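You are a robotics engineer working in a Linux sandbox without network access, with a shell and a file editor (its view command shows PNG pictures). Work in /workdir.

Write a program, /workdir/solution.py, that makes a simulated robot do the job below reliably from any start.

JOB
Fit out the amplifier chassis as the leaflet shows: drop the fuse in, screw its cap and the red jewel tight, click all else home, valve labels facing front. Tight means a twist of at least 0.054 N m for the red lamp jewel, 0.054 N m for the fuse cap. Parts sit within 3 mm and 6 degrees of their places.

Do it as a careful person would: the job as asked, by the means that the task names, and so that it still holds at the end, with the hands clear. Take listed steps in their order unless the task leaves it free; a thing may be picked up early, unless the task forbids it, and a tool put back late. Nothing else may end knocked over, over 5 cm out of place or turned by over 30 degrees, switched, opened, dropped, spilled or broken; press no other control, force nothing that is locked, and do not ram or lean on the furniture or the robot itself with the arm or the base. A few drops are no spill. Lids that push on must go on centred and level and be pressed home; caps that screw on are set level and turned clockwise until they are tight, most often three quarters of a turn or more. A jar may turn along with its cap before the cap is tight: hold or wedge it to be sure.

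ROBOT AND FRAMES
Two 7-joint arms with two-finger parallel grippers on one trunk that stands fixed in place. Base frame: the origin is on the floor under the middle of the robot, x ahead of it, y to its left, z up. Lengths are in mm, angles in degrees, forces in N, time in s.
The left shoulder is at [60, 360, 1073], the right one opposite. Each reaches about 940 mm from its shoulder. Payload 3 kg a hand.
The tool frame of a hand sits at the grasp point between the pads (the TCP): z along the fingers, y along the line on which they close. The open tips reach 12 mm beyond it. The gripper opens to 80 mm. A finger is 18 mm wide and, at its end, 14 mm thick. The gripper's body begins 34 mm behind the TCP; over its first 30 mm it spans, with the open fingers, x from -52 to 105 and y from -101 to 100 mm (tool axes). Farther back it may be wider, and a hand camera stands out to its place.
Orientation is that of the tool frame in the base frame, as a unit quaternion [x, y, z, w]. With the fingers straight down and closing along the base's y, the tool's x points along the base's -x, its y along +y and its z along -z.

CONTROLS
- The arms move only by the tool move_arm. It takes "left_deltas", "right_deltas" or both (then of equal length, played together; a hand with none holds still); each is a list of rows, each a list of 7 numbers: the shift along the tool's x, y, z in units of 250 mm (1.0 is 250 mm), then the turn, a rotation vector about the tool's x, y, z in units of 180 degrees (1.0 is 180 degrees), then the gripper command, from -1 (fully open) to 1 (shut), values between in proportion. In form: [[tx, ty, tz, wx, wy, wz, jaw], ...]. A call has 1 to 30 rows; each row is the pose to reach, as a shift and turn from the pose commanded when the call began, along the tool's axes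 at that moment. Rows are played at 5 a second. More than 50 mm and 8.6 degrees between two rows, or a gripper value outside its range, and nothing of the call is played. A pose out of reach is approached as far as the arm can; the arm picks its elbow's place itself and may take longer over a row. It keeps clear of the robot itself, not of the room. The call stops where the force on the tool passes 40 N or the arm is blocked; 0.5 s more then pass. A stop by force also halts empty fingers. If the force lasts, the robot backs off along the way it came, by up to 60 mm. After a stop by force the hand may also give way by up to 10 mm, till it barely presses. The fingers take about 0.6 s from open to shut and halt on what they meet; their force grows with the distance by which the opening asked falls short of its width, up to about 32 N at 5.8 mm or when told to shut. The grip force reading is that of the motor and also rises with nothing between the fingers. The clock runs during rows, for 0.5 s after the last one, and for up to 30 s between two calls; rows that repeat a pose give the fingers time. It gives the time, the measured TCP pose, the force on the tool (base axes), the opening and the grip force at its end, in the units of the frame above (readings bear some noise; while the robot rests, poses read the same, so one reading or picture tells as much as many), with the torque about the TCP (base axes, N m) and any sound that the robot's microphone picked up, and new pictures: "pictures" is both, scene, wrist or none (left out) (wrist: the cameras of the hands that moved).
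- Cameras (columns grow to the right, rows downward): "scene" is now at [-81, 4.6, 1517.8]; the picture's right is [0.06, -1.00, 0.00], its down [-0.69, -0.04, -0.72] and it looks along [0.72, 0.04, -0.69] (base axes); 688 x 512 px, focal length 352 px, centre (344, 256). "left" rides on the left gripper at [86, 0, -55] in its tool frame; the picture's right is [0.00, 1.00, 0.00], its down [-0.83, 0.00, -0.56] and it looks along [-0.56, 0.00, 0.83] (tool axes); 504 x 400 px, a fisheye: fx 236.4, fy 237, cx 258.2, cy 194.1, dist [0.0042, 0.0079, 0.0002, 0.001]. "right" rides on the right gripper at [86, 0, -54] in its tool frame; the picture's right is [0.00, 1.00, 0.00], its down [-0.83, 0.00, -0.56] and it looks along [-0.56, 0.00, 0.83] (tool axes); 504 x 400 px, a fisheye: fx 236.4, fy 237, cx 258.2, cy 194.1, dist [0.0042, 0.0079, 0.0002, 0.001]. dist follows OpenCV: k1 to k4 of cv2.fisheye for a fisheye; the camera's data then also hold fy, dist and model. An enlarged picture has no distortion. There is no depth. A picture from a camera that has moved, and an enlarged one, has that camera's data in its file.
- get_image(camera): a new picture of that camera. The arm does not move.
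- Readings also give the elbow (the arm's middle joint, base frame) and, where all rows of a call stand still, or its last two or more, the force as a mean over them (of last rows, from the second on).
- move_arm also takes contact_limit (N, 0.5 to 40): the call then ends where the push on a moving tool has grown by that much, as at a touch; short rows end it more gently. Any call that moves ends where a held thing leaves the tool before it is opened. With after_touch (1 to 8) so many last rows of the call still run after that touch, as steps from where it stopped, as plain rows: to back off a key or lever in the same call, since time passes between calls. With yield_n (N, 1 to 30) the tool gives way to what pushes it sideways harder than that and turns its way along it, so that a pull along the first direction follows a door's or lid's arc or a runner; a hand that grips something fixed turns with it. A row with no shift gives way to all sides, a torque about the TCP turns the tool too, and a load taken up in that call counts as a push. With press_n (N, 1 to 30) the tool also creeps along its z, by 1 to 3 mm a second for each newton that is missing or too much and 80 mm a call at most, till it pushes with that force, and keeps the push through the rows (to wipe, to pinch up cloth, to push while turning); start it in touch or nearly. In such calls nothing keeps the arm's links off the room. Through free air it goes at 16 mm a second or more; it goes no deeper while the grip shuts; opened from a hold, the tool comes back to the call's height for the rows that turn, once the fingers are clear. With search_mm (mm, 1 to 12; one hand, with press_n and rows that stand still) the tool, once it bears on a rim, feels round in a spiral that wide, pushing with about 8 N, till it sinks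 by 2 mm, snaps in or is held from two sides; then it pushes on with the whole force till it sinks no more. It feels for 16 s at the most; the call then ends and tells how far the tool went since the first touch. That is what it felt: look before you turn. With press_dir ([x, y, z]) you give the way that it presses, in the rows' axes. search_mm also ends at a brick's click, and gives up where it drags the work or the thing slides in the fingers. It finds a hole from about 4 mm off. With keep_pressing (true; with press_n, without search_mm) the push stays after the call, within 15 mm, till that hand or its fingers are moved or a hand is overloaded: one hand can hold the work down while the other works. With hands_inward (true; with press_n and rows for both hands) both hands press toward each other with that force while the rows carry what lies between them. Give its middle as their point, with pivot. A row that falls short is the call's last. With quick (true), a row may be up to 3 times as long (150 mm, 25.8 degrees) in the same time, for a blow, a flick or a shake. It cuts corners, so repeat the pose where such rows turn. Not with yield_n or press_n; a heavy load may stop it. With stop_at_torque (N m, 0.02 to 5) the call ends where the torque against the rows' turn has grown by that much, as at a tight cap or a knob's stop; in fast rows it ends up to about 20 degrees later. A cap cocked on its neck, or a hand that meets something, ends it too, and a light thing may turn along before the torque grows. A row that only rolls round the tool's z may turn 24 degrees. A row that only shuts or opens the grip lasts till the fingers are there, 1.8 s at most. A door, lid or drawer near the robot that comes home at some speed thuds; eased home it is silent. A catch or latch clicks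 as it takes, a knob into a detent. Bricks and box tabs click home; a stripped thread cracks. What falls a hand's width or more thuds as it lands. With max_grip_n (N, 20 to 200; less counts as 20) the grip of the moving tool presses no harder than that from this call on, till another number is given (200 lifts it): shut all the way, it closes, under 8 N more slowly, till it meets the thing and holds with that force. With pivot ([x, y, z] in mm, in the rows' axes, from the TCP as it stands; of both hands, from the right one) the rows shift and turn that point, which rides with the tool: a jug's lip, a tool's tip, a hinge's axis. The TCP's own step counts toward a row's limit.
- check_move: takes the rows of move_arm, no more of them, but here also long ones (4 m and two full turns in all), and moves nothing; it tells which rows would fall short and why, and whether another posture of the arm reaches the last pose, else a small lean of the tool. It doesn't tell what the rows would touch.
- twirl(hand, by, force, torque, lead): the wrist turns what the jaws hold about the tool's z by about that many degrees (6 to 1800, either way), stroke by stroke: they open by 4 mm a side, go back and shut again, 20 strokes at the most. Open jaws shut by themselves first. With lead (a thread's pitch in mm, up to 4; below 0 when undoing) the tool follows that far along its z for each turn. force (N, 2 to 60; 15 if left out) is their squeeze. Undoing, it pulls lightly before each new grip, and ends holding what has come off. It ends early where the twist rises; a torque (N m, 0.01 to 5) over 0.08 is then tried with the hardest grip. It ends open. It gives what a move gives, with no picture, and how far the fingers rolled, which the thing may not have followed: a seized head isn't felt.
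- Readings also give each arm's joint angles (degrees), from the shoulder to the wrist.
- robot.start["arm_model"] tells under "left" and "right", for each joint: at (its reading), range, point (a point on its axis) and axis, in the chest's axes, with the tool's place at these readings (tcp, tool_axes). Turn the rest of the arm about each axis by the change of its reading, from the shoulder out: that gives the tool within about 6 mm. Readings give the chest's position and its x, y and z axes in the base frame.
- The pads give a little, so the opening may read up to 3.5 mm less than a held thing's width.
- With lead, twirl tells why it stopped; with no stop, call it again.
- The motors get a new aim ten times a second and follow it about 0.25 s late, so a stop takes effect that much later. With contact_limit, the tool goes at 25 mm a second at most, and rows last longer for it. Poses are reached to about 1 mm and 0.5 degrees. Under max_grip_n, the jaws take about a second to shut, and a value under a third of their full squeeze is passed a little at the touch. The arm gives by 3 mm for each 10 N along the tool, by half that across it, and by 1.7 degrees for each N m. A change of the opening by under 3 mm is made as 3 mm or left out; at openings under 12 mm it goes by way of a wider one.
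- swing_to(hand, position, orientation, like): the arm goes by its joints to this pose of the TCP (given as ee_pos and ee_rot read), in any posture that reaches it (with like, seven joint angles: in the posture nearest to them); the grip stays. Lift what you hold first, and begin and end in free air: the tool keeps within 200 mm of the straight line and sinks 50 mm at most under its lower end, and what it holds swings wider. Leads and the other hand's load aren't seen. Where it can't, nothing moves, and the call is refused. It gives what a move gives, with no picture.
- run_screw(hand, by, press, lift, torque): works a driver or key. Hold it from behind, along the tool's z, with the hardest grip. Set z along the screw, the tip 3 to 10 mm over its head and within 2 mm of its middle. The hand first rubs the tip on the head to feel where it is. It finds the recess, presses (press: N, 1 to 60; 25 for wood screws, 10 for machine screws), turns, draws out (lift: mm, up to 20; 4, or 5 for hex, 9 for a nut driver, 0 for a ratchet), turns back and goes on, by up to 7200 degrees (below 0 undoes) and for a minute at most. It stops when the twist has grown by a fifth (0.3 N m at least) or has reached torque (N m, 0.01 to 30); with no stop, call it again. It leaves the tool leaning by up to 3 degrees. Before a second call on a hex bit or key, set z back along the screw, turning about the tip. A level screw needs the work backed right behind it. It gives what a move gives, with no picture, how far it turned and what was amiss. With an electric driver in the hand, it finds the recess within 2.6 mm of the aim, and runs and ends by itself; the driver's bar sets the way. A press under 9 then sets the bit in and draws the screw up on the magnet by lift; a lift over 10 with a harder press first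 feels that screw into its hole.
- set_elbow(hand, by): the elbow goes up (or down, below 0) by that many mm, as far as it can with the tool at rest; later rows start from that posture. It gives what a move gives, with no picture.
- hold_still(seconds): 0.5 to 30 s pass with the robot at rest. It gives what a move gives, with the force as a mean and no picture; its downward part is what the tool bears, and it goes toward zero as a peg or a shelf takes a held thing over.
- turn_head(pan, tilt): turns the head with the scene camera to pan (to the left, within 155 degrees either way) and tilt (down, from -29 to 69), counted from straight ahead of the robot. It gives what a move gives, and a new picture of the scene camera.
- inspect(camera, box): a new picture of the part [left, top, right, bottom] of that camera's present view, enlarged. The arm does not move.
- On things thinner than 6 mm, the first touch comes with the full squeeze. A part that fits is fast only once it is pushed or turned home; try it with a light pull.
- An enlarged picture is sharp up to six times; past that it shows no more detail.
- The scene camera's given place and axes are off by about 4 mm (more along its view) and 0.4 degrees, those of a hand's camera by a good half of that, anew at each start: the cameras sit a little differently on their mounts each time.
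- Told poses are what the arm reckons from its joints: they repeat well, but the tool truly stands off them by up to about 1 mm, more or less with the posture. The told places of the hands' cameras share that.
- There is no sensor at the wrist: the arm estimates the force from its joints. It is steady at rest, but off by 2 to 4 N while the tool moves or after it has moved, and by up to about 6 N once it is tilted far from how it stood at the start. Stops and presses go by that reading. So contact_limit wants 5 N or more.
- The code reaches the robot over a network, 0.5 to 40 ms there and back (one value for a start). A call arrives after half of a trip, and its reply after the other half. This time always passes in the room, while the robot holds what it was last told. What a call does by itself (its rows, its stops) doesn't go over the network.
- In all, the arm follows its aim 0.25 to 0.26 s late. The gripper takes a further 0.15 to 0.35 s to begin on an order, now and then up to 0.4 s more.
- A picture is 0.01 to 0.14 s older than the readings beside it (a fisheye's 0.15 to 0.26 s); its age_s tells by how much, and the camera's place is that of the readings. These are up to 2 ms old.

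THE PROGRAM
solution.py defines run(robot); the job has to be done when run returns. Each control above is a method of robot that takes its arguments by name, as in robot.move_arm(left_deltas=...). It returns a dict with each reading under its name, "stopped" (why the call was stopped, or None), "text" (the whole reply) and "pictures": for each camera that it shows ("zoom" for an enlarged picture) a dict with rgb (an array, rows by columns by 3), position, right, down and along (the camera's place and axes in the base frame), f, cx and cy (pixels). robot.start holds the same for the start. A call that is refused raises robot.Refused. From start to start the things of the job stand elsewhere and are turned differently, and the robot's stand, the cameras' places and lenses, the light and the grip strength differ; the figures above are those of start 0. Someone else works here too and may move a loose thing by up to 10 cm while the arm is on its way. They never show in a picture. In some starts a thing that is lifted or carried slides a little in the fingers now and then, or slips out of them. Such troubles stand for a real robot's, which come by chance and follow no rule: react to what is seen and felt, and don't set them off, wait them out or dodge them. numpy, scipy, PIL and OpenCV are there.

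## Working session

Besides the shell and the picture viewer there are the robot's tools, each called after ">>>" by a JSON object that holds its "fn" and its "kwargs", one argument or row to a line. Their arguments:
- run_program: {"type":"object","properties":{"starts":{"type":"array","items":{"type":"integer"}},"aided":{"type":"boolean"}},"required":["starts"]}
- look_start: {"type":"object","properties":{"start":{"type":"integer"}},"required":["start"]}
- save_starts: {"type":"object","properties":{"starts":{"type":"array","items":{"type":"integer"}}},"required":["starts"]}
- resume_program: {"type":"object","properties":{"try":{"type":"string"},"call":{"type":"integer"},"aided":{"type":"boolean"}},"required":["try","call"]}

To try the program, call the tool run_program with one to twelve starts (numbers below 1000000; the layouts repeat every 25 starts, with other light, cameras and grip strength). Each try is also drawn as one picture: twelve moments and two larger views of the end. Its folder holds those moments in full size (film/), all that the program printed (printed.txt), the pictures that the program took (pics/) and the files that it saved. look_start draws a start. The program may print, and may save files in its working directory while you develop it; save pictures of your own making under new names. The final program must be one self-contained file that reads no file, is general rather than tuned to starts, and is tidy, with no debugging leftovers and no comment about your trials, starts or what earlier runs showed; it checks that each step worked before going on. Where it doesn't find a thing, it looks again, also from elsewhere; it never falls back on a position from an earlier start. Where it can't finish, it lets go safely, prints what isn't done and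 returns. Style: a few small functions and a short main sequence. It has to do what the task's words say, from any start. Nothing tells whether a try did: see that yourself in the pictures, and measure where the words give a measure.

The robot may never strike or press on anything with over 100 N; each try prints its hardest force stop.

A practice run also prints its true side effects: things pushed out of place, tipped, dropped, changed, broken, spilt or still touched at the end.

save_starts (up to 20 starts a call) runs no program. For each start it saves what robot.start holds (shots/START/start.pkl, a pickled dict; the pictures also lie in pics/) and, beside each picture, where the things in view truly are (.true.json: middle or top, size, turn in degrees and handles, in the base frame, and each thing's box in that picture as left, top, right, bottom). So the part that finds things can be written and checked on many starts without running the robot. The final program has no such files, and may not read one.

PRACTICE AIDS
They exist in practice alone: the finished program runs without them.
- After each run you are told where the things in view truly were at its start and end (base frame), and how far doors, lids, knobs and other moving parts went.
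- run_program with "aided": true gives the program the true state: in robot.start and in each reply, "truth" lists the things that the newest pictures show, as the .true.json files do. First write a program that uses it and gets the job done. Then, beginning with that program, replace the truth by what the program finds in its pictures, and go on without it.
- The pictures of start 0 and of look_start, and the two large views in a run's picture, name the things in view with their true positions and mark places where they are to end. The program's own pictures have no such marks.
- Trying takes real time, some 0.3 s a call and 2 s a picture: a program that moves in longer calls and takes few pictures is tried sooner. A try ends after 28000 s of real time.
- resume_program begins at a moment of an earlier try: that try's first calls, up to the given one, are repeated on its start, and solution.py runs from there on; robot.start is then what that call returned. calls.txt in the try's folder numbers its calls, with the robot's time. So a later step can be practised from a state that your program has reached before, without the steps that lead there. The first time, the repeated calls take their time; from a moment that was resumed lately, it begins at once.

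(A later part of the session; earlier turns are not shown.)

```bash
cd /workdir; cat src/f_job.py; cat dev/aid.py dev/tail.py
```

```text
# ---------------------------------------------------------------- the bench and what is known of it

LEANS = (0, 8, 16, 24, 32, 40)
TWISTS = range(-80, 81, 16)


class Bench:
    def __init__(self, robot):
        self.robot = robot
        self.hands = self.left, self.right = Hand(robot, 'left'), Hand(robot, 'right')
        self.chassis = None
        self.loose, self.fitted, self.rims = [], [], []

    def seat(self, kind, place, height=None):
        return self.chassis * Pose([*place, kind.home if height is None else height])

    def solids(self, but=None):
        solids = [(0, 0, 9999, 9999, 0, BENCH, 0), *self.rims]
        if self.chassis:
            solids += [(*self.chassis.at(x, y, 0)[:2], *size, PLATE + top, self.chassis.yaw)
                       for x, y, *size, top in SOLIDS]
        parts = self.loose + [Part(kind, self.seat(kind, place)) for kind, place in self.fitted]
        return np.array(solids + [part.solid for part in parts if part is not but])

    def park(self, hand):
        rest = Pose([450, 600 if hand is self.left else -400, 1080], attitude(0))
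        if np.linalg.norm(hand.pose.p - rest.p) > 20:
            hand.travel(rest, self.solids())

    def go(self, hand, pose, but=None):
        self.park(self.right if hand is self.left else self.left)
        hand.travel(pose, self.solids(but))


def grasp_pose(kind, pose, lean, twist):
    """The tool's pose on an upright part."""
    rise = kind.height - kind.depth + (lean / 12 if kind.height < 30 else 0)
    return pose * Pose(rise * UP, attitude(twist, lean))


def grasp_costs(hand, kind, pose, solids):
    """How awkward each lean and twist is for a part in this pose."""
    outline = gripper_points(kind.width + 14)
    solids = solids[np.hypot(*(solids[:, :2] - pose.p[:2]).T) > 5]
    costs = np.full((len(LEANS), len(TWISTS)), np.inf)
    for i, j in np.ndindex(costs.shape):
        tool = grasp_pose(kind, pose, LEANS[i], TWISTS[j])
        turn = abs(TWISTS[j] + pose.yaw - hand.bearing(tool.p))
        if turn < 105 and hand.reaches(tool) and hand.reaches(tool + 70 * UP):
            gap = clearance(tool.at(outline), solids)
            if gap > 1:
                costs[i, j] = LEANS[i] + abs(TWISTS[j]) / 10 + 2 * max(7 - gap, 0)
    return costs


def plan(bench, part, start, goal):
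    """The easiest way to carry a part to a pose with one hand: (cost, hand, lean, first twist, last twist)."""
    plans = []
    for hand in bench.hands:
        first, last = (grasp_costs(hand, part.kind, pose, bench.solids(part)) for pose in (start, goal))
        costs = first[:, :, None] + last[:, None, :]
        if part.kind.valve:
            costs += np.where(np.eye(len(TWISTS)), 0, np.inf)
        i, j, k = np.unravel_index(costs.argmin(), costs.shape)
        plans.append((costs[i, j, k], hand, LEANS[i], TWISTS[j], TWISTS[k]))
    return min(plans, key=lambda plan: plan[0])


# ---------------------------------------------------------------- moving the chassis

def sight_chassis(bench, hand):
    """Takes the chassis' pose from its printed marks."""
    for twist in (-60, 0, -90):
        bench.go(hand, hand.reaching(bench.chassis.at(-120, 60, 130), twist))
        found = find_marks(hand.look(bench.chassis.at(-40, 70, 0), 220), bench.chassis)
        if found:
            bench.chassis = found[0]
            return
    raise Trouble('the marks on the chassis are not to be seen')


def draw_closer(bench, x):
    """Walks the chassis within reach, pulling at the tone shaft and the fuse holder by turns."""
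    hand, y = bench.left, bench.chassis.p[1]
    for _ in range(24):
        way, yaw = bench.chassis.p[0] - x, bench.chassis.yaw
        note('chassis', bench.chassis.p, yaw)
        if way < 6 and abs(yaw) < 2.5:
            return
        post = bench.chassis.at(*(HOLDER if yaw > 2 else TONE), 16)
        stroke = (yaw + np.clip(way / 25, 0, 1.5)) * 10 if yaw > 2 else min(way, (4.5 - yaw) * 9)
        grasp = hand.reaching(post, -90)
        if grasp.axis[2] < -0.95:
            grasp += 30 * np.hypot(*grasp.axis[:2]) * UP
        else:
            grasp, stroke = hand.reaching(post, hand.bearing(post)), min(stroke, 42)
        note('stroke', yaw > 2, stroke, grasp)
        hand.opening = 40
        bench.go(hand, grasp + 35 * UP)
        hand.settle(grasp, 10)
        hand.grip(0)
        try:
            hand.move(hand.pose + [-stroke - 3, np.clip(y - bench.chassis.p[1], -6, 6), 0], 6, rest=2)
            note('pulled', stroke, hand.read('wrist_force'))
            hand.move(hand.pose + hand.read('wrist_force') * 0.2)
        except Trouble:
            pass
        hand.grip(40)
        hand.move(hand.pose + 40 * UP)
        sight_chassis(bench, hand)
    raise Trouble('the chassis does not come within reach')


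def push_back(bench, home):
    """Walks the chassis back, pushing at the two ends of its front by turns."""
    hand, way = bench.left, home.p[0] - bench.chassis.p[0]
    stops = [0, 0, *np.linspace(0, way, int(way / 32) + 2)[1:], way]
    hand.opening = 0
    for k, (reached, stop) in enumerate(zip(stops, stops[2:])):
        near, far = (bench.chassis * Pose([x, 170 * (-1) ** k, -8], attitude(0, 30)) for x in (reached - 135, stop - 114))
        if k == 0:
            bench.go(hand, near)
        hand.move(hand.pose + [near.p[0] - hand.pose.p[0], 0, 0])
        hand.move(near)
        hand.move(far, 5, rest=1, contact_limit=36)
        note('pushed', hand.read('wrist_force'), hand.pose.p - far.p)
    hand.move(hand.pose + [-40, 0, 0])
    bench.chassis = home
    sight_chassis(bench, hand)
    note('back', bench.chassis.p - home.p, bench.chassis.yaw)


def calibrate(bench, hand):
    """Finds how the camera sits on the hand from the marks, seen at three turns of the wrist."""
    above = bench.chassis.at(-40, 70, 170)
    while not hand.reaches(Pose(above + [15, 0, 0], attitude(0))):
        above += spin(hand.bearing(above)).apply([-10, 0, 0])
    sights = []
    for twist in (-70, 0, 70):
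        bench.go(hand, Pose(above, attitude(hand.bearing(above) + twist)))
        view = hand.look(bench.chassis.at(-25, 60, 0), 250)
        found = find_marks(view, bench.chassis)
        if found:
            sights.append((view, *found[1:]))
    if not sights:
        raise Trouble(f'the {hand.side} camera does not find the marks on the chassis')

    def placed(x):
        return bench.chassis * Pose([x[6], x[7], 0], spin(x[8]))

    def misfit(x):
        errors = [(view.pixels(placed(x).at(marks), view.told * nudge(x)) - pixels).ravel() / view.f * 1500
                  for view, marks, pixels in sights]
        return np.concatenate(errors + [x[:3] / 2, x[3:6] / 0.25])

    fit = least_squares(misfit, np.zeros(9), loss='soft_l1')
    hand.fix, bench.chassis = nudge(fit.x), placed(fit.x)
    note('calibrated', hand.side, len(sights), fit.x, 'res', np.median(abs(fit.fun)), bench.chassis.p, bench.chassis.yaw)


# ---------------------------------------------------------------- handling the parts

def pick(bench, part, hand, lean, twist):
    kind = part.kind
    hand.opening = kind.width + 14
    bench.go(hand, grasp_pose(kind, part.pose, lean, twist) + (kind.depth + 50) * UP)
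    locate(bench, hand, part)
    grasp = grasp_pose(kind, part.pose, lean, twist)
    hand.move(grasp + (kind.depth + 20) * UP, rest=1)
    hand.settle(grasp, 8)
    width = hand.grip(0)
    note('grip', kind.name, hand.side, lean, twist, width, hand.read('wrist_force'))
    if abs(width - kind.width) > 3:
        raise Trouble(f'the fingers missed the {kind.name}')
    hand.load = Part(kind, hand.pose.inv() * part.pose)
    bench.loose.remove(part)
    hand.move(hand.pose + 25 * UP, 8)


def let_go(hand):
    kind, hand.load = hand.load.kind, None
    hand.grip(kind.width + 14)
    hand.move(hand.pose + (kind.depth + 45) * UP, 20, rest=2)


def set_down(bench, hand, goal):
    kind = hand.load.kind
    tool = goal * hand.load.pose.inv()
    bench.go(hand, tool + 25 * UP)
    inspect_load(hand)
    hand.move(tool + 6 * UP, 10)
    hand.move(tool + -3 * UP, 2, contact_limit=6)
    part = Part(kind, goal)
    bench.loose.append(part)
    let_go(hand)
    return part


def insert(bench, hand, place, turn):
    kind = hand.load.kind
    seat = bench.seat(kind, place) * Pose(R=spin(turn))
    bench.go(hand, seat * hand.load.pose.inv() + (kind.entry - kind.home + 35) * UP)
    inspect_load(hand)
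    seat = locate_seat(bench, hand, kind, place) * Pose(R=spin(turn))
    tool = seat * hand.load.pose.inv()
    rim = kind.entry - kind.home
    hand.settle(tool + (rim + 6) * UP, 15)
    hand.snapped = False
    stop = {'drop': 8, 'screw': 2, 'click': 0}[kind.fit]
    hand.move(tool + stop * UP, 3, contact_limit=6)
    note('touch', kind.name, hand.pose.p - tool.p, hand.read('wrist_force'))
    if hand.pose.p[2] - tool.p[2] > max(min(rim, 14) - 3, stop + 3):
        hand.press(28 if kind.fit == 'click' else 5, search_mm=4)
    if kind.fit == 'click' and not hand.snapped:
        hand.press(30)
    note('in', kind.name, hand.snapped, hand.pose.p - tool.p, hand.read('wrist_force'), hand.read('opening'))
    let_go(hand)
    bench.fitted.append((kind, place))
    check(bench, hand, kind, place)
    if kind.fit == 'screw':
        screw(bench, hand, kind, place)
    if kind.fit == 'click' and not hand.snapped:
        thumb(bench, hand, kind, place)


def thumb(bench, hand, kind, place):
    """Presses on the top of a part with shut fingers."""
    top = Part(kind, bench.seat(kind, place)).top
    tip = hand.reaching(top + 12 * UP, 0)
    hand.opening = 0
    bench.go(hand, tip + 25 * UP)
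    hand.move(tip + -12 * UP, 2, contact_limit=34)
    note('THUMB', kind.name, hand.snapped, hand.pose.p - tip.p, hand.read('wrist_force'))
    hand.move(tip + 50 * UP, 20, rest=2)
    check(bench, hand, kind, place)


def screw(bench, hand, kind, place):
    grasp = grasp_pose(kind, bench.seat(kind, place, kind.home + 3), 0, 50)
    if not hand.reaches(grasp + 30 * UP):
        hand = bench.left
    hand.opening = kind.width + 14
    bench.go(hand, grasp + 30 * UP)
    for stroke in range(16):
        hand.settle(grasp + -min(stroke * 100 / 360, 3) * UP, 8)
        hand.reply = bench.robot.twirl(hand=hand.side, by=100, force=15, torque=0.1, lead=1)
        note('twirl', hand.pose.p - grasp.p, hand.pose.yaw, hand.read('joint angles'), hand.reply['time_s'])
        if 'torque asked for' in hand.reply['text']:
            break
    hand.move(hand.pose + 45 * UP, 20, rest=2)
    check(bench, hand, kind, place)


def fit(bench, kind, place):
    seat = bench.seat(kind, place)
    parts = [part for part in bench.loose if part.kind is kind]
    if not parts:
        raise Trouble(f'no {kind.name} is to be seen')
    part = min(parts, key=lambda part: np.linalg.norm(part.top - seat.p))
    stage = bench.seat(kind, STAGE, 0)
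    direct, onto, onward = (plan(bench, part, *way) for way in ((part.pose, seat), (part.pose, stage), (stage, seat)))
    if onto[0] + onward[0] + 55 < direct[0] and not kind.valve and kind is not FUSE:
        cost, hand, lean, first, last = onto
        note('plan stage', kind.name, cost, hand.side, lean, first, last)
        pick(bench, part, hand, lean, first)
        part = set_down(bench, hand, stage * Pose(R=spin(last - first)))
        part.pose = stage
        direct = onward
    cost, hand, lean, first, last = direct
    note('plan', kind.name, cost, hand.side, lean, first, last)
    if cost == np.inf:
        raise Trouble(f'the {kind.name} is out of reach')
    pick(bench, part, hand, lean, first)
    insert(bench, hand, place, last - first)


def run(robot):
    bench = Bench(robot)
    for hand in bench.hands:
        bench.park(hand)
    survey(bench)
    sight_chassis(bench, bench.left)
    home = bench.chassis
    draw_closer(bench, max(735, home.p[0] - 190))
    for hand in (bench.left, bench.right):
        calibrate(bench, hand)
    for kind, place in STEPS:
        for attempt in range(2):
            try:
                fit(bench, kind, place)
                break
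            except Trouble as trouble:
                note('TROUBLE', kind.name, trouble, bench.left.pose.p, bench.right.pose.p)
                recover(bench)
    push_back(bench, home)
    bench.park(bench.left)
    survey(bench, False)


KINDS = {k.name: k for k, _ in STEPS}
def from_truth(t):
    kind = KINDS[t['name']]
    if t['tilt'] > 20:
        note('LYING', t['name'], t['centre'], t['yaw'], t['tilt'])
        return None
    return Part(kind, Pose([*t['centre'][:2], t['foot_top_z'][0]], spin(t['yaw'] + 90 if kind.valve else 0)))

def scene_zoom(bench, point, half):
    u, v = bench.scene.pixels(point)
    z = bench.robot.inspect(camera='scene', box=[int(u - half), int(v - half * .744), int(u + half), int(v + half * .744)])
    view = View(z['pictures']['zoom']); keep(view, 'scene', None, None)
    return view

def survey(bench, first=True):
    bench.scene = View(bench.robot.turn_head(pan=10, tilt=38)['pictures']['scene'])
    seen = list(TRUTH[0])
    keep(bench.scene, 'full')
    guess = bench.chassis or Pose([860, 200, PLATE], spin(0))
    found = find_marks(scene_zoom(bench, guess.p, 85), guess)
    if bench.chassis is None: bench.chassis = found[0]
    c = bench.chassis.p
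    for dy in (-370, 350):
        scene_zoom(bench, np.array([750, c[1] + dy, 770]), 70); seen += TRUTH[0]
    if not any(t['name'] == FUSE.name for t in seen) and not bench.fitted:
        T = [t for t in seen if t['name'] == 'chassis parts tray'][0]
        scene_zoom(bench, Pose(T['centre'], spin(T['yaw'] + 90)).at(-75, -64, 10), 30); seen += TRUTH[0]
    bench.loose = []
    for t in seen:
        if t['name'] == 'chassis parts tray' and not bench.rims:
            T = Pose(t['centre'], spin(t['yaw'] + 90))
            bench.rims = [(*T.at(x, y, 0)[:2], a, b, 3, 752, T.yaw) for x, y, a, b in ((114, 0, 0, 97), (-114, 0, 0, 97), (0, 97, 114, 0), (0, -97, 114, 0))]
        if t['name'] in KINDS:
            p = from_truth(t)
            if p and all(np.linalg.norm(p.pose.p - q.pose.p) > 5 for q in bench.loose) and all(k is not p.kind or np.linalg.norm((bench.seat(k, s).p - p.pose.p)[:2]) > 8 for k, s in bench.fitted):
                bench.loose.append(p)
    note('survey', len(bench.loose))

def nearest(kind, point):
    c = [t for t in TRUTH[0] if t['name'] == kind.name]
    return min(c, key=lambda t: np.linalg.norm(np.array(t['centre']) - point)) if c else None

def locate(bench, hand, part):
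    keep(hand.look(part.middle, 70 + part.kind.height * .6), 'pick', hand, part)
    if np.random.rand() < .3: keep(hand.look(part.middle, 260), 'wide', hand, part)
    t = nearest(part.kind, part.middle)
    if t is None or np.linalg.norm(t['centre'] - part.middle) > 12 or t['tilt'] > 20:
        keep(hand.look(part.middle, 260), 'wide', hand, part)
        raise Trouble(f'MOVED {part.kind.name} {part.middle} {t and (t["centre"], t["yaw"], t["tilt"])}')
    if np.linalg.norm(t['centre'] - part.middle) > 2.5: note('SHIFTED', t['centre'] - part.middle)
    part.pose = from_truth(t).pose

def inspect_load(hand):
    part = Part(hand.load.kind, hand.pose * hand.load.pose)
    keep(hand.look(part.middle, 60 + part.kind.height * .7), 'held', hand, part)
    t = nearest(part.kind, part.middle)
    if t: note('held', 'SLID' * bool(np.linalg.norm(t['centre'] - part.middle) > 2.8 or t['tilt'] > 2), t['centre'] - part.middle, t['tilt'], (t['yaw'] + 90 - part.pose.yaw) * part.kind.valve)

def locate_seat(bench, hand, kind, place):
    seat = bench.seat(kind, place)
    keep(hand.look(seat.p + kind.entry / 2 * UP, 90), 'seat', hand, Part(kind, seat))
    return seat

def check(bench, hand, kind, place):
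    part = Part(kind, bench.seat(kind, place))
    keep(hand.look(part.middle, 70 + part.kind.height * .6), 'done', hand, part)
    t = nearest(kind, part.middle)
    if t: note('done', kind.name, t['centre'] - part.middle, t['tilt'], (t['yaw'] + 90 - part.pose.yaw) * kind.valve)

def recover(bench):
    for hand in bench.hands:
        hand.reply = bench.robot.hold_still(seconds=1)
        if hand.pose.p[0] > 500:
            keep(hand.look(hand.pose.at(0, 0, 60), 400), 'lost', hand, None)
            note('near', [(t['name'], t['centre'], t['tilt']) for t in TRUTH[0] if t['name'] in KINDS and (t['tilt'] > 5 or np.linalg.norm(t['centre'] - hand.pose.p) < 130)])
            hand.load = None
            hand.grip(50)
            hand.move(hand.pose + 60 * UP)
            bench.park(hand)
    survey(bench, False)


import pickle as _pk, time as _time
_LOG = []; _KEPT = []; TRUTH = [[]]
_out = open('notes.txt', 'w')
def _fmt(a):
    if isinstance(a, np.ndarray): return '[' + ' '.join(f'{v:.1f}'.rstrip('0').rstrip('.') for v in a.ravel()) + ']'
    if isinstance(a, (float, np.floating)): return f'{a:.2f}'
    if isinstance(a, Pose): return _fmt(a.p) + _fmt(a.R.as_euler('ZYZ', degrees=True))
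    if isinstance(a, (tuple, list)): return '(' + ' '.join(map(_fmt, a)) + ')'
    return str(a)
_calls = [0]
def note(*a):
    _out.write(f'#{_calls[0]} ' + ' '.join(map(_fmt, a)) + '\n'); _out.flush()
def _m(p): return (p.p, p.R.as_quat())
def keep(view, role, hand=None, part=None, **more):
    name = f'k{_calls[0]:04d}_{role}.png'
    cv2.imwrite(name, view.rgb[..., ::-1].astype(np.uint8))
    _KEPT.append(dict(file=name, n=_calls[0], role=role, f=view.f, centre=view.centre, cam=_m(view.pose), side=hand and hand.side, tool=hand and _m(hand.pose),
                      opening=hand and hand.read('opening'), kind=part and part.kind.name, guess=part and _m(part.pose), truth=TRUTH[0], **more))
    _pk.dump(_KEPT, open('kept.pkl', 'wb'))
class _Spy:
    def __init__(s, robot): s._r = robot; s.start = robot.start; s.Refused = robot.Refused
    def __getattr__(s, name):
        f = getattr(s._r, name)
        def call(**kw):
            r = f(**kw); _calls[0] += 1
            extra = [l for l in r['text'].split('\n') if not l.startswith(('left_', 'right_', 'chest', 'head', 'time_s', 'left joints', 'right joints', 'stops so far', 'taken')) and 'times; it has' not in l and 'changed by as much' not in l]
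            if extra and name != 'check_move': note('   >', name, ' | '.join(extra).replace('; the commanded pose is now the measured one', '')[:300])
            if r.get('pictures'): TRUTH[0] = list(r.get('truth') or [])
            _LOG.append((_calls[0], name, {k: v for k, v in kw.items() if 'deltas' not in k}, {k: v for k, v in r.items() if k not in ('pictures', 'text', 'truth')}))
            return r
        return call
_run = run
def run(robot):
    import warnings; warnings.simplefilter('ignore')
    t = _time.time()
    try: _run(_Spy(robot))
    finally: note('real time', _time.time() - t, 'cpu', _time.process_time()); _pk.dump(_LOG, open('log.pkl', 'wb'))
```

```bash
cd /workdir; for f in dev/shapes0.py dev/fit0.py dev/p0.py dev/p3.py dev/p5.py dev/p2.py dev/coarse.py dev/m.py; do echo "#### $f"; cat $f; done
```

```text
#### dev/shapes0.py
@dataclass(eq=False)
class Shape:
    """What a thing looks like. An edge is (point, direction, the normals of its two sides, whether it is crisp),
    a patch is (point, normal, index of its paint)."""
    edges: np.ndarray
    patches: np.ndarray

    def __add__(self, other):
        return Shape(np.r_[self.edges, other.edges], np.r_[self.patches, other.patches])


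def rows(*columns):
    """Joins vectors and, last, a number into rows."""
    *vectors, number = columns
    vectors = [v.reshape(-1, 3) for v in np.broadcast_arrays(*vectors)]
    return np.c_[np.hstack(vectors), np.full(len(vectors[0]), number)]


def lathe(paints, *profile, x=0, y=0, arc=(0, 360)):
    """A round body from its profile of (radius, height), with a letter for the paint of each stretch."""
    angles = np.radians(np.arange(*arc, 10) + 5)

    def ring(radius, height, turn=0):
        return np.c_[radius * np.cos(angles + turn), radius * np.sin(angles + turn), np.full(len(angles), height)]

    profile = np.array(profile, float)
    runs = np.diff(profile, axis=0)
    normals = runs[[0, *range(len(runs)), -1], ::-1] * [1, -1]
    edges, patches = [], [np.empty((0, 7))]
    for k, (corner, below, above) in enumerate(zip(profile, 'g' + paints, paints + 'g')):
        if corner[0]:
            edges.append(rows(ring(*corner) + [x, y, 0], ring(1, 0, np.pi / 2), ring(*normals[k]), ring(*normals[k + 1]), below != above))
    for corner, run, normal, paint in zip(profile, runs, normals[1:], paints):
        count = int(np.hypot(*run) / 2.5) + 1
        for share in (np.arange(count) + 0.5) / count:
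            points = ring(*(corner + share * run)) + [x, y, 0]
            edges.append(rows(points, ring(*run), ring(*normal, -np.pi / 36), ring(*normal, np.pi / 36), False))
            if paint in PAINTS:
                patches.append(rows(points, ring(*normal), PAINTS.index(paint))[::3])
    return Shape(np.vstack(edges), np.vstack(patches))


def strokes(*corners, normal=UP, step=2.5):
    """Lines drawn through corners on a face."""
    edges = [rows(np.linspace(a, b, int(np.linalg.norm(b - a) / step) + 3)[1:-1], b - a, normal, normal, True)
             for a, b in pairwise(np.array(corners, float))]
    return Shape(np.vstack(edges), np.empty((0, 7)))


def label(radius, low, high, half=50):
    shape = lathe('l', (radius, low), (radius, high), arc=(130, 230))
    for side in spin([[180 - half], [180 + half]]).apply([1, 0, 0]):
        shape += strokes(radius * side + low * UP, radius * side + high * UP, normal=side, step=1.5)
    return shape
#### dev/fit0.py
def facing(normals, points, eye):
    """The cosine at which faces are seen."""
    sight = eye - points
    return (normals * sight).sum(1) / np.linalg.norm(normals, axis=1) / np.linalg.norm(sight, axis=1)


def outline(view, shape, pose):
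    """The edges of a posed shape that show in a view: their points, and their normals in the picture."""
    points, directions, one, other = np.split(shape.edges[:, :12], 4, axis=1)
    eye = pose.inv().at(view.pose.p)
    one, other = facing(one, points, eye), facing(other, points, eye)
    shown = (one * other < 0) | (shape.edges[:, 12] > 0) & (np.maximum(one, other) > 0.1)
    points, directions = points[shown], directions[shown]
    run = (view.pixels(pose.at(points + directions / 100)) - view.pixels(pose.at(points))) @ [1j, -1]
    return pose.at(points), run / abs(run)


def edge_scores(view, shape, pose, nudges, blur):
    """How well the edges agree with the picture after each nudge (shift, and turn about the pose's origin)."""
    points, normals = outline(view, shape, pose)
    moved = points + nudges[:, None, :3] + np.cross(np.radians(nudges[:, None, 3:]), points - pose.p)
    found = sample(view.blurred(blur * view.f / np.linalg.norm(pose.p - view.pose.p)), view.pixels(moved))
    return (found * np.c_[(normals ** 2).real, (normals ** 2).imag]).sum(2).mean(1)


def refine(view, shape, pose, freedoms, first=1.6):
    """Fits a pose along some freedoms (rows of a nudge), in ever finer steps."""
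    freedoms = np.array(freedoms, float)
    steps = grid(*[(-2, 2, 5)] * len(freedoms)) @ freedoms
    for size in first * 0.5 ** np.arange(np.log2(first / 0.1)):
        scores = edge_scores(view, shape, pose, steps * size, size / 2)
        best = steps[scores.argmax()] * size
        pose = Pose(pose.p + best[:3], nudge(best).R * pose.R)
    return pose, scores.max()
#### dev/p0.py
# perception workbench
import pickle,glob,os,sys,warnings;warnings.simplefilter('ignore')
exec(open('/workdir/src/a_core.py').read());exec(open('/workdir/src/b_view.py').read())
np.set_printoptions(precision=1,suppress=True,linewidth=200)
KINDS={k.name:k for k,_ in STEPS}
def P(m): return Pose(m[0],Rotation.from_quat(m[1]))
def kept(runs,roles=None,kind=None):
    out=[]
    for r in runs:
        if not os.path.exists(r+'/kept.pkl'): continue
        for k in pickle.load(open(r+'/kept.pkl','rb')):
            if (roles is None or k['role'] in roles) and (kind is None or k['kind']==kind.name):
                k['path']=r+'/'+k['file'];out.append(k)
    return out
def view_of(k):
    c=P(k['cam']);M=c.R.as_matrix()
    return View(dict(rgb=cv2.imread(k['path'])[...,::-1],f=k['f'],cx=k['centre'][0],cy=k['centre'][1],position=c.p,right=M[:,0],down=M[:,1],along=M[:,2]))
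def true_pose(k,kind=None,near=None):
    kind=kind or KINDS[k['kind']];near=Part(kind,P(k['guess'])).middle if near is None else near
    c=[t for t in k['truth'] if t['name']==kind.name]
    if not c: return None
    t=min(c,key=lambda t:np.linalg.norm(np.array(t['centre'])-near))
    if t['tilt']>1.5 or np.linalg.norm(np.array(t['centre'])-near)>20: return None
    return Pose([*t['centre'][:2],t['foot_top_z'][0]],spin(t['yaw']+90 if kind.valve else 0))
def sheet(ims,cols,name='/workdir/dev/a.png'):
    H=max(i.shape[0] for i in ims);W=max(i.shape[1] for i in ims);M=np.zeros((-(-len(ims)//cols)*H,cols*W,3),np.uint8)
    for k,i in enumerate(ims): M[k//cols*H:k//cols*H+i.shape[0],k%cols*W:k%cols*W+i.shape[1]]=i
    if M.shape[1]>2000: M=cv2.resize(M,None,fx=2000/M.shape[1],fy=2000/M.shape[1],interpolation=cv2.INTER_AREA)
    cv2.imwrite(name,M)
FULL=['/workdir/runs/020_start2','/workdir/runs/020_start17','/workdir/runs/021_start1']
from itertools import pairwise
PAINTS='kwrbl'
exec(open('/workdir/dev/shapes0.py').read());exec(open('/workdir/dev/fit0.py').read())
def _blurred(self,sigma):
    sigma=round(np.log2(max(sigma,.5))*2)
    c=self.__dict__.setdefault('_c',{})
    if sigma not in c:
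        s=2**(sigma/2);e=self.edges.view(np.float32).reshape(*self.edges.shape,2)
        c[sigma]=cv2.GaussianBlur(e,(0,0),s)*np.float32(np.hypot(1,s/1.3))
    return c[sigma]
View.blurred=_blurred
XY=np.eye(6)[:2]
def draw(v,shape,pose,text='',crop=None,scale=1,im=None,col=(0,255,0)):
    if im is None: im=np.ascontiguousarray(cv2.resize((255*(v.rgb/255)**.75)[...,::-1].astype(np.uint8),None,fx=scale,fy=scale))
    pts,n=outline(v,shape,pose);px=(v.pixels(pts)+.5)*scale-.5
    for u in px:
        if abs(u).max()<5000: cv2.circle(im,(int(u[0]*8),int(u[1]*8)),8,col,-1,cv2.LINE_AA,3)
    if crop:
        c=(px.min(0)+px.max(0))/2;h=(px.max(0)-px.min(0)).max()*.62
        im=cv2.warpAffine(im,np.float32([[crop/2/h,0,crop/2-c[0]*crop/2/h],[0,crop/2/h,crop/2-c[1]*crop/2/h]]),(crop,crop),flags=cv2.INTER_CUBIC)
    if text: cv2.putText(im,text,(3,14),0,.45,(0,255,255),1)
    return im
#### dev/p3.py
exec(open('/workdir/dev/p0.py').read())
SPEC={
SMALL:[('g',[(10.3,14),(10.3,41)]),('mn',[(8.7,40.4),(8.4,50.6),(0,55)]),('L',[(10.4,21.5),(50,37)])],
RECTIFIER:[('m',[(15.2,13.3),(15.9,38.3)]),('gggg',[(16.5,45),(20,64),(22,76),(21,86),(16.5,100)]),('mn',[(14.2,113),(9.1,121.6),(0,124.5)]),('kw',[(13.4,48.3),(13,92.5),(0,92.5)]),('L',[(16.2,17),(50,32)])],
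BLACK:[('k',[(15.6,13.8),(16.3,36.5)]),('g',[(14.8,40),(14.3,94)]),('m',[(12.4,104.5),(0,109)]),('m',[(13.3,92.6),(0,92.6)]),('g',[(10.3,52),(10.3,86)]),('L',[(16.4,16.5),(50,31.5)])],
}
def build(spec):
    parts=[label(p[0][0],p[0][1],p[1][1],50+(p[1][0]-50)*4) if a=='L' else lathe(a,*p) for a,p in spec]
    return sum(parts[1:],parts[0])
def optimise(spec,items,rounds=3):
    spec=[(a,[list(map(float,c)) for c in p]) for a,p in spec];Z=np.zeros((1,6))
    for rnd in range(rounds):
        sh=build(spec);fits=[refine(v,sh,p,XY,.4)[0] for v,p,_ in items]
        off=np.array([f.p-p.p for f,(v,p,_) in zip(fits,items)]);fits=[f+-np.median(off,0) for f in fits]
        def total(): 
            sh=build(spec);return np.mean([edge_scores(v,sh,f,Z,.3 if rnd==0 else .12)[0] for (v,_,_),f in zip(items,fits)])
        best=total()
        for step in ((.8,.3) if rnd==0 else (.3,.1)):
          for a,p in spec:
            for c in p:
                for d in ((1,0),(0,1),(.6,1)):
                    if c[0]==0: continue
                    for s in (step,-step):
                        for _ in range(2):
                            c[0]+=s*d[0];c[1]+=s*d[1];t=total()
                            if t>best+3e-4: best=t
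                            else: c[0]-=s*d[0];c[1]-=s*d[1];break
    return [(a,[(round(r,1),round(z,1)) for r,z in p]) for a,p in spec],best
if __name__=='__main__':
  ims=[];OUT={}
  for kind,spec in SPEC.items():
    items=[(view_of(k),true_pose(k),k['role']) for k in kept(FULL,['pick','held','done'],kind)];items=[i for i in items if i[1] and not (i[2]=='done' and kind is FUSE)]
    items=items
    spec,b=optimise(spec,items);sh=build(spec);OUT[kind.name]=spec
    print(kind.name,f'{b:.2f}',spec)
    for role in('pick','held'):
        r=[(v,p,*refine(v,sh,p,XY)) for v,p,ro in items if ro==role];o=np.array([f.p-p.p for v,p,f,s in r])[:,:2]
        print('    ',role,o.mean(0),o.std(0),'score',np.round([s for *_,s in r],2).min(),np.round([s for *_,s in r],2).max())
        v,p,f,s=r[-1];ims.append(draw(v,sh,f,f'{s:.2f}',330,2))
  sheet(ims,6);pickle.dump(OUT,open('/workdir/dev/spec.pkl','wb'))
#### dev/p5.py
exec(open('/workdir/dev/p3.py').read().split("if __name__")[0])
def build(spec):
    parts=[]
    for a,p in spec:
        if a=='S': parts+=[lathe('m',(p[0][0],p[0][1]),(0,p[0][1]),y=s*p[1][0]) for s in(-1,1)]
        else: parts.append(lathe(a,*p))
    return sum(parts[1:],parts[0])
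SEATS={
'holder':((FUSE,CAP),[('kmkm',[(10.5,0),(10.5,11.5),(6.5,11.5),(6.5,21.6),(4.8,21.6)])]),
'pilot':((JEWEL,),[('m',[(11.3,1.5),(6.8,1.5)]),('mn',[(6.8,1.5),(6.8,9),(4.6,9)]),('gm',[(4.4,9),(3.2,15.5),(0,16.5)])]),
'shaft':((KNOB,),[('m',[(5.6,0),(5.6,2)]),('gm',[(2.9,3),(2.9,12),(0,12.5)])]),
'noval':((SMALL,),[('mnm',[(15.3,1),(15.3,2),(12.5,2),(12,15.3)]),('S',[(2.4,1.5),(18.2,0)])]),
'clamp':((CAPACITOR,),[('mn',[(20.6,0),(20,13),(19,13)]),('S',[(2.4,1.5),(24.4,0)])]),
'octal':((RECTIFIER,BLACK),[('mnmn',[(18.3,0),(18.3,2.5),(16.1,2.5),(16.1,15),(4.5,15)]),('S',[(2.4,1.5),(21.5,0)])]),
}
ims=[]
for name,(kinds,spec) in SEATS.items():
    items=[]
    for r in FULL:
        K=kept([r])
        for i,k in enumerate(K):
            if k['role']=='seat' and KINDS[k['kind']] in kinds:
                g=P(k['guess'])+-KINDS[k['kind']].home*UP
                d=[t for t in K[i+1]['truth'] if t['name']==k['kind']]
                c=min([np.array(t['centre'][:2]) for t in d],key=lambda c:np.linalg.norm(c-g.p[:2]))
                v=view_of(k);sh=build(spec);f=refine(v,sh,g,XY)[0]
                items.append((v,f,np.r_[c,PLATE],g))
    spec,b=optimise(spec,[i[:3] for i in items],2);sh=build(spec)
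    print(name,f'{b:.2f}',spec)
    r=[(v,c,g,*refine(v,sh,g,XY)) for v,f,c,g in items]
    print('   to truth',np.array([f.p-c for v,c,g,f,s in r])[:,:2].T.tolist().__repr__() and np.array([f.p-c for v,c,g,f,s in r])[:,:2].T,'\n   to guess',np.array([f.p-g.p for v,c,g,f,s in r])[:,:2].T,np.round([s*10 for *_,s in r],1))
    for v,c,g,f,s in (r[0],r[-1]): ims.append(draw(v,sh,f,f'{s:.2f}',330,2))
sheet(ims,6)
#### dev/p2.py
exec(open('/workdir/dev/p0.py').read())
def resp(v,pts,dirs):
    a=v.pixels(pts);t=(v.pixels(pts+dirs*.1)-a)@[1,1j];t/=abs(t)
    E=sample(v.edges.view(np.float32).reshape(*v.edges.shape,2),a.reshape(-1,a.shape[-2],2))@[1,1j]
    return -(E.reshape(t.shape)*np.conj(t)**2).real
def hough(items,R,Z0,Z1,S=3):
    r,z=np.meshgrid(np.arange(1,R,1/S),np.arange(Z1,Z0,-1/S));acc=np.zeros((3,*r.shape))
    for v,p in items:
        d=v.pose.p-p.p;b=np.arctan2(d[1],d[0]);D=np.hypot(*d[:2])
        for c,ph in ((0,b+np.radians(np.linspace(-80,80,15))),(1,b+np.radians(np.linspace(100,260,15)))):
            pts=p.p+np.stack([r[...,None]*np.cos(ph),r[...,None]*np.sin(ph),z[...,None]+0*ph],-1)
            acc[c]+=resp(v,pts,np.stack([-np.sin(ph),np.cos(ph),0*ph],-1)).mean(-1)
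        ph=b+np.arccos(r/D)[...,None]*[1,-1]
        pts=p.p+np.stack([r[...,None]*np.cos(ph),r[...,None]*np.sin(ph),z[...,None]+0*ph],-1)
        acc[2]+=resp(v,pts,UP).mean(-1)
    acc/=len(items)
    from scipy.ndimage import maximum_filter
    out=[]
    for name,m in (('near',acc[0]),('both',(acc[0]+acc[1])/2)):
        i,j=np.nonzero((m==maximum_filter(m,7))&(m>.13));o=np.argsort(-m[i,j])[:9]
        out.append(name+' '+' '.join(f'({r[a,b]:.1f},{z[a,b]:.1f}):{m[a,b]:.2f}' for a,b in zip(i[o],j[o])))
    m=acc[2];st=max(2,int((Z1-Z0)/12))
    out.append('sil '+' '.join(f'{z[i,0]:.0f}:{r[0,m[i].argmax()]:.1f}/{m[i].max():.1f}' for i in range(0,len(m),S*st)))
    return '\n   '.join(out)
if __name__=='__main__':
  for kind in KINDS.values():
    items=[(view_of(k),true_pose(k)) for k in kept(FULL,['pick','held','done'],kind)];items=[i for i in items if i[1]]
    print(kind.name,len(items),'\n  ',hough(items,kind.radius+3,-2,kind.height+5))
#### dev/coarse.py
import sys;sys.path.insert(0,'dev')
from geo import *
import json
from scipy.ndimage import map_coordinates
pts=[];w=[]
for y in np.linspace(-195,195,27):
    pts+=[(-55,y,0),(-88,y,0),(-36,y,0),(-102,y,-12),(-102,y,-42),(-135,y,-56)];w+=[-1,-1,1,-1,-1,1]
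for y in np.linspace(-100,110,15): pts+=[(20,y,0),(90,y,0)];w+=[1,1]
for y in (-190,-150,-130,140,165,190):
    for z in (15,45): pts.append((38,y,z));w.append(-1)
for x in (-95,-80,-65,-50):
    for y in (-222,222): pts.append((x,y,0));w.append(1)
pts=np.array(pts,float);w=np.array(w,float);w-=w.mean()
for s in range(25):
    d=pickle.load(open(f'shots/{s}/start.pkl','rb'));p=d['pictures']['scene']
    g=np.log(p['rgb'].astype(np.float32).mean(2)+10)
    best=(-9,)
    X,Y=np.meshgrid(np.arange(720,1000,4.),np.arange(80,340,5.));T=np.c_[X.ravel(),Y.ravel(),np.full(X.size,796)]
    for yaw in range(-12,13,2):
        P=Ro.from_euler('z',yaw,degrees=True).apply(pts)[None]+T[:,None]
        uv=proj(p,P.reshape(-1,3));v=map_coordinates(g,uv.T[::-1],order=1).reshape(len(T),-1)
        v-=v.mean(1,keepdims=True);sc=v@w/np.linalg.norm(v,axis=1)/np.linalg.norm(w)
        k=sc.argmax()
        if sc[k]>best[0]:best=(sc[k],T[k],yaw)
    print(s,round(best[0],2),best[1][:2],best[2])
#### dev/m.py
import sys,glob,numpy as np,cv2
# usage: m.py out cols files...
out,cols=sys.argv[1],int(sys.argv[2])
fs=sys.argv[3:]
ims=[cv2.imread(f) for f in fs]
H=max(i.shape[0] for i in ims);W=max(i.shape[1] for i in ims)
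rows=-(-len(ims)//cols)
M=np.zeros((rows*H,cols*W,3),np.uint8)
for k,(f,i) in enumerate(zip(fs,ims)):
    i=i.copy();cv2.putText(i,f.replace('runs/','').replace('/pics/',' ')[-30:],(4,14),0,.45,(0,255,255),1)
    M[k//cols*H:k//cols*H+i.shape[0],k%cols*W:k%cols*W+i.shape[1]]=i
if M.shape[1]>2000:
    s=2000/M.shape[1];M=cv2.resize(M,None,fx=s,fy=s,interpolation=cv2.INTER_AREA)
cv2.imwrite(out,M)
```

View /workdir/start0/pics/000_scene.png

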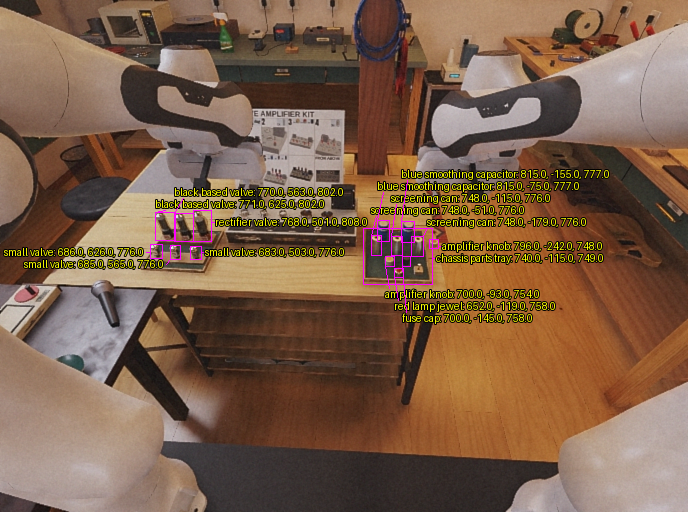

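```bash
cd /workdir; ls runs/021_start6 runs/021_start12 runs/021_start0 | head -80; python3 dev/m.py dev/a.png 3 runs/021_start6/k*_scene.png runs/021_start0/k*_scene.png | head; ls runs/021_start6/k*_scene.png runs/021_start0/k*_scene.png
```

```text
runs/021_start0:
calls.txt
film
film.png
k0010_full.png
k0011_scene.png
k0012_scene.png
k0013_scene.png
kept.pkl
log.pkl
notes.txt
pics
printed.txt
solution.py

runs/021_start12:
calls.txt
film
film.png
k0011_full.png
k0012_scene.png
kept.pkl
log.pkl
notes.txt
pics
printed.txt
solution.py

runs/021_start6:
calls.txt
film
film.png
k0013_full.png
k0014_scene.png
k0015_scene.png
k0016_scene.png
kept.pkl
log.pkl
notes.txt
pics
printed.txt
solution.py
runs/021_start0/k0011_scene.png
runs/021_start0/k0012_scene.png
runs/021_start0/k0013_scene.png
runs/021_start6/k0014_scene.png
runs/021_start6/k0015_scene.png
runs/021_start6/k0016_scene.png
```

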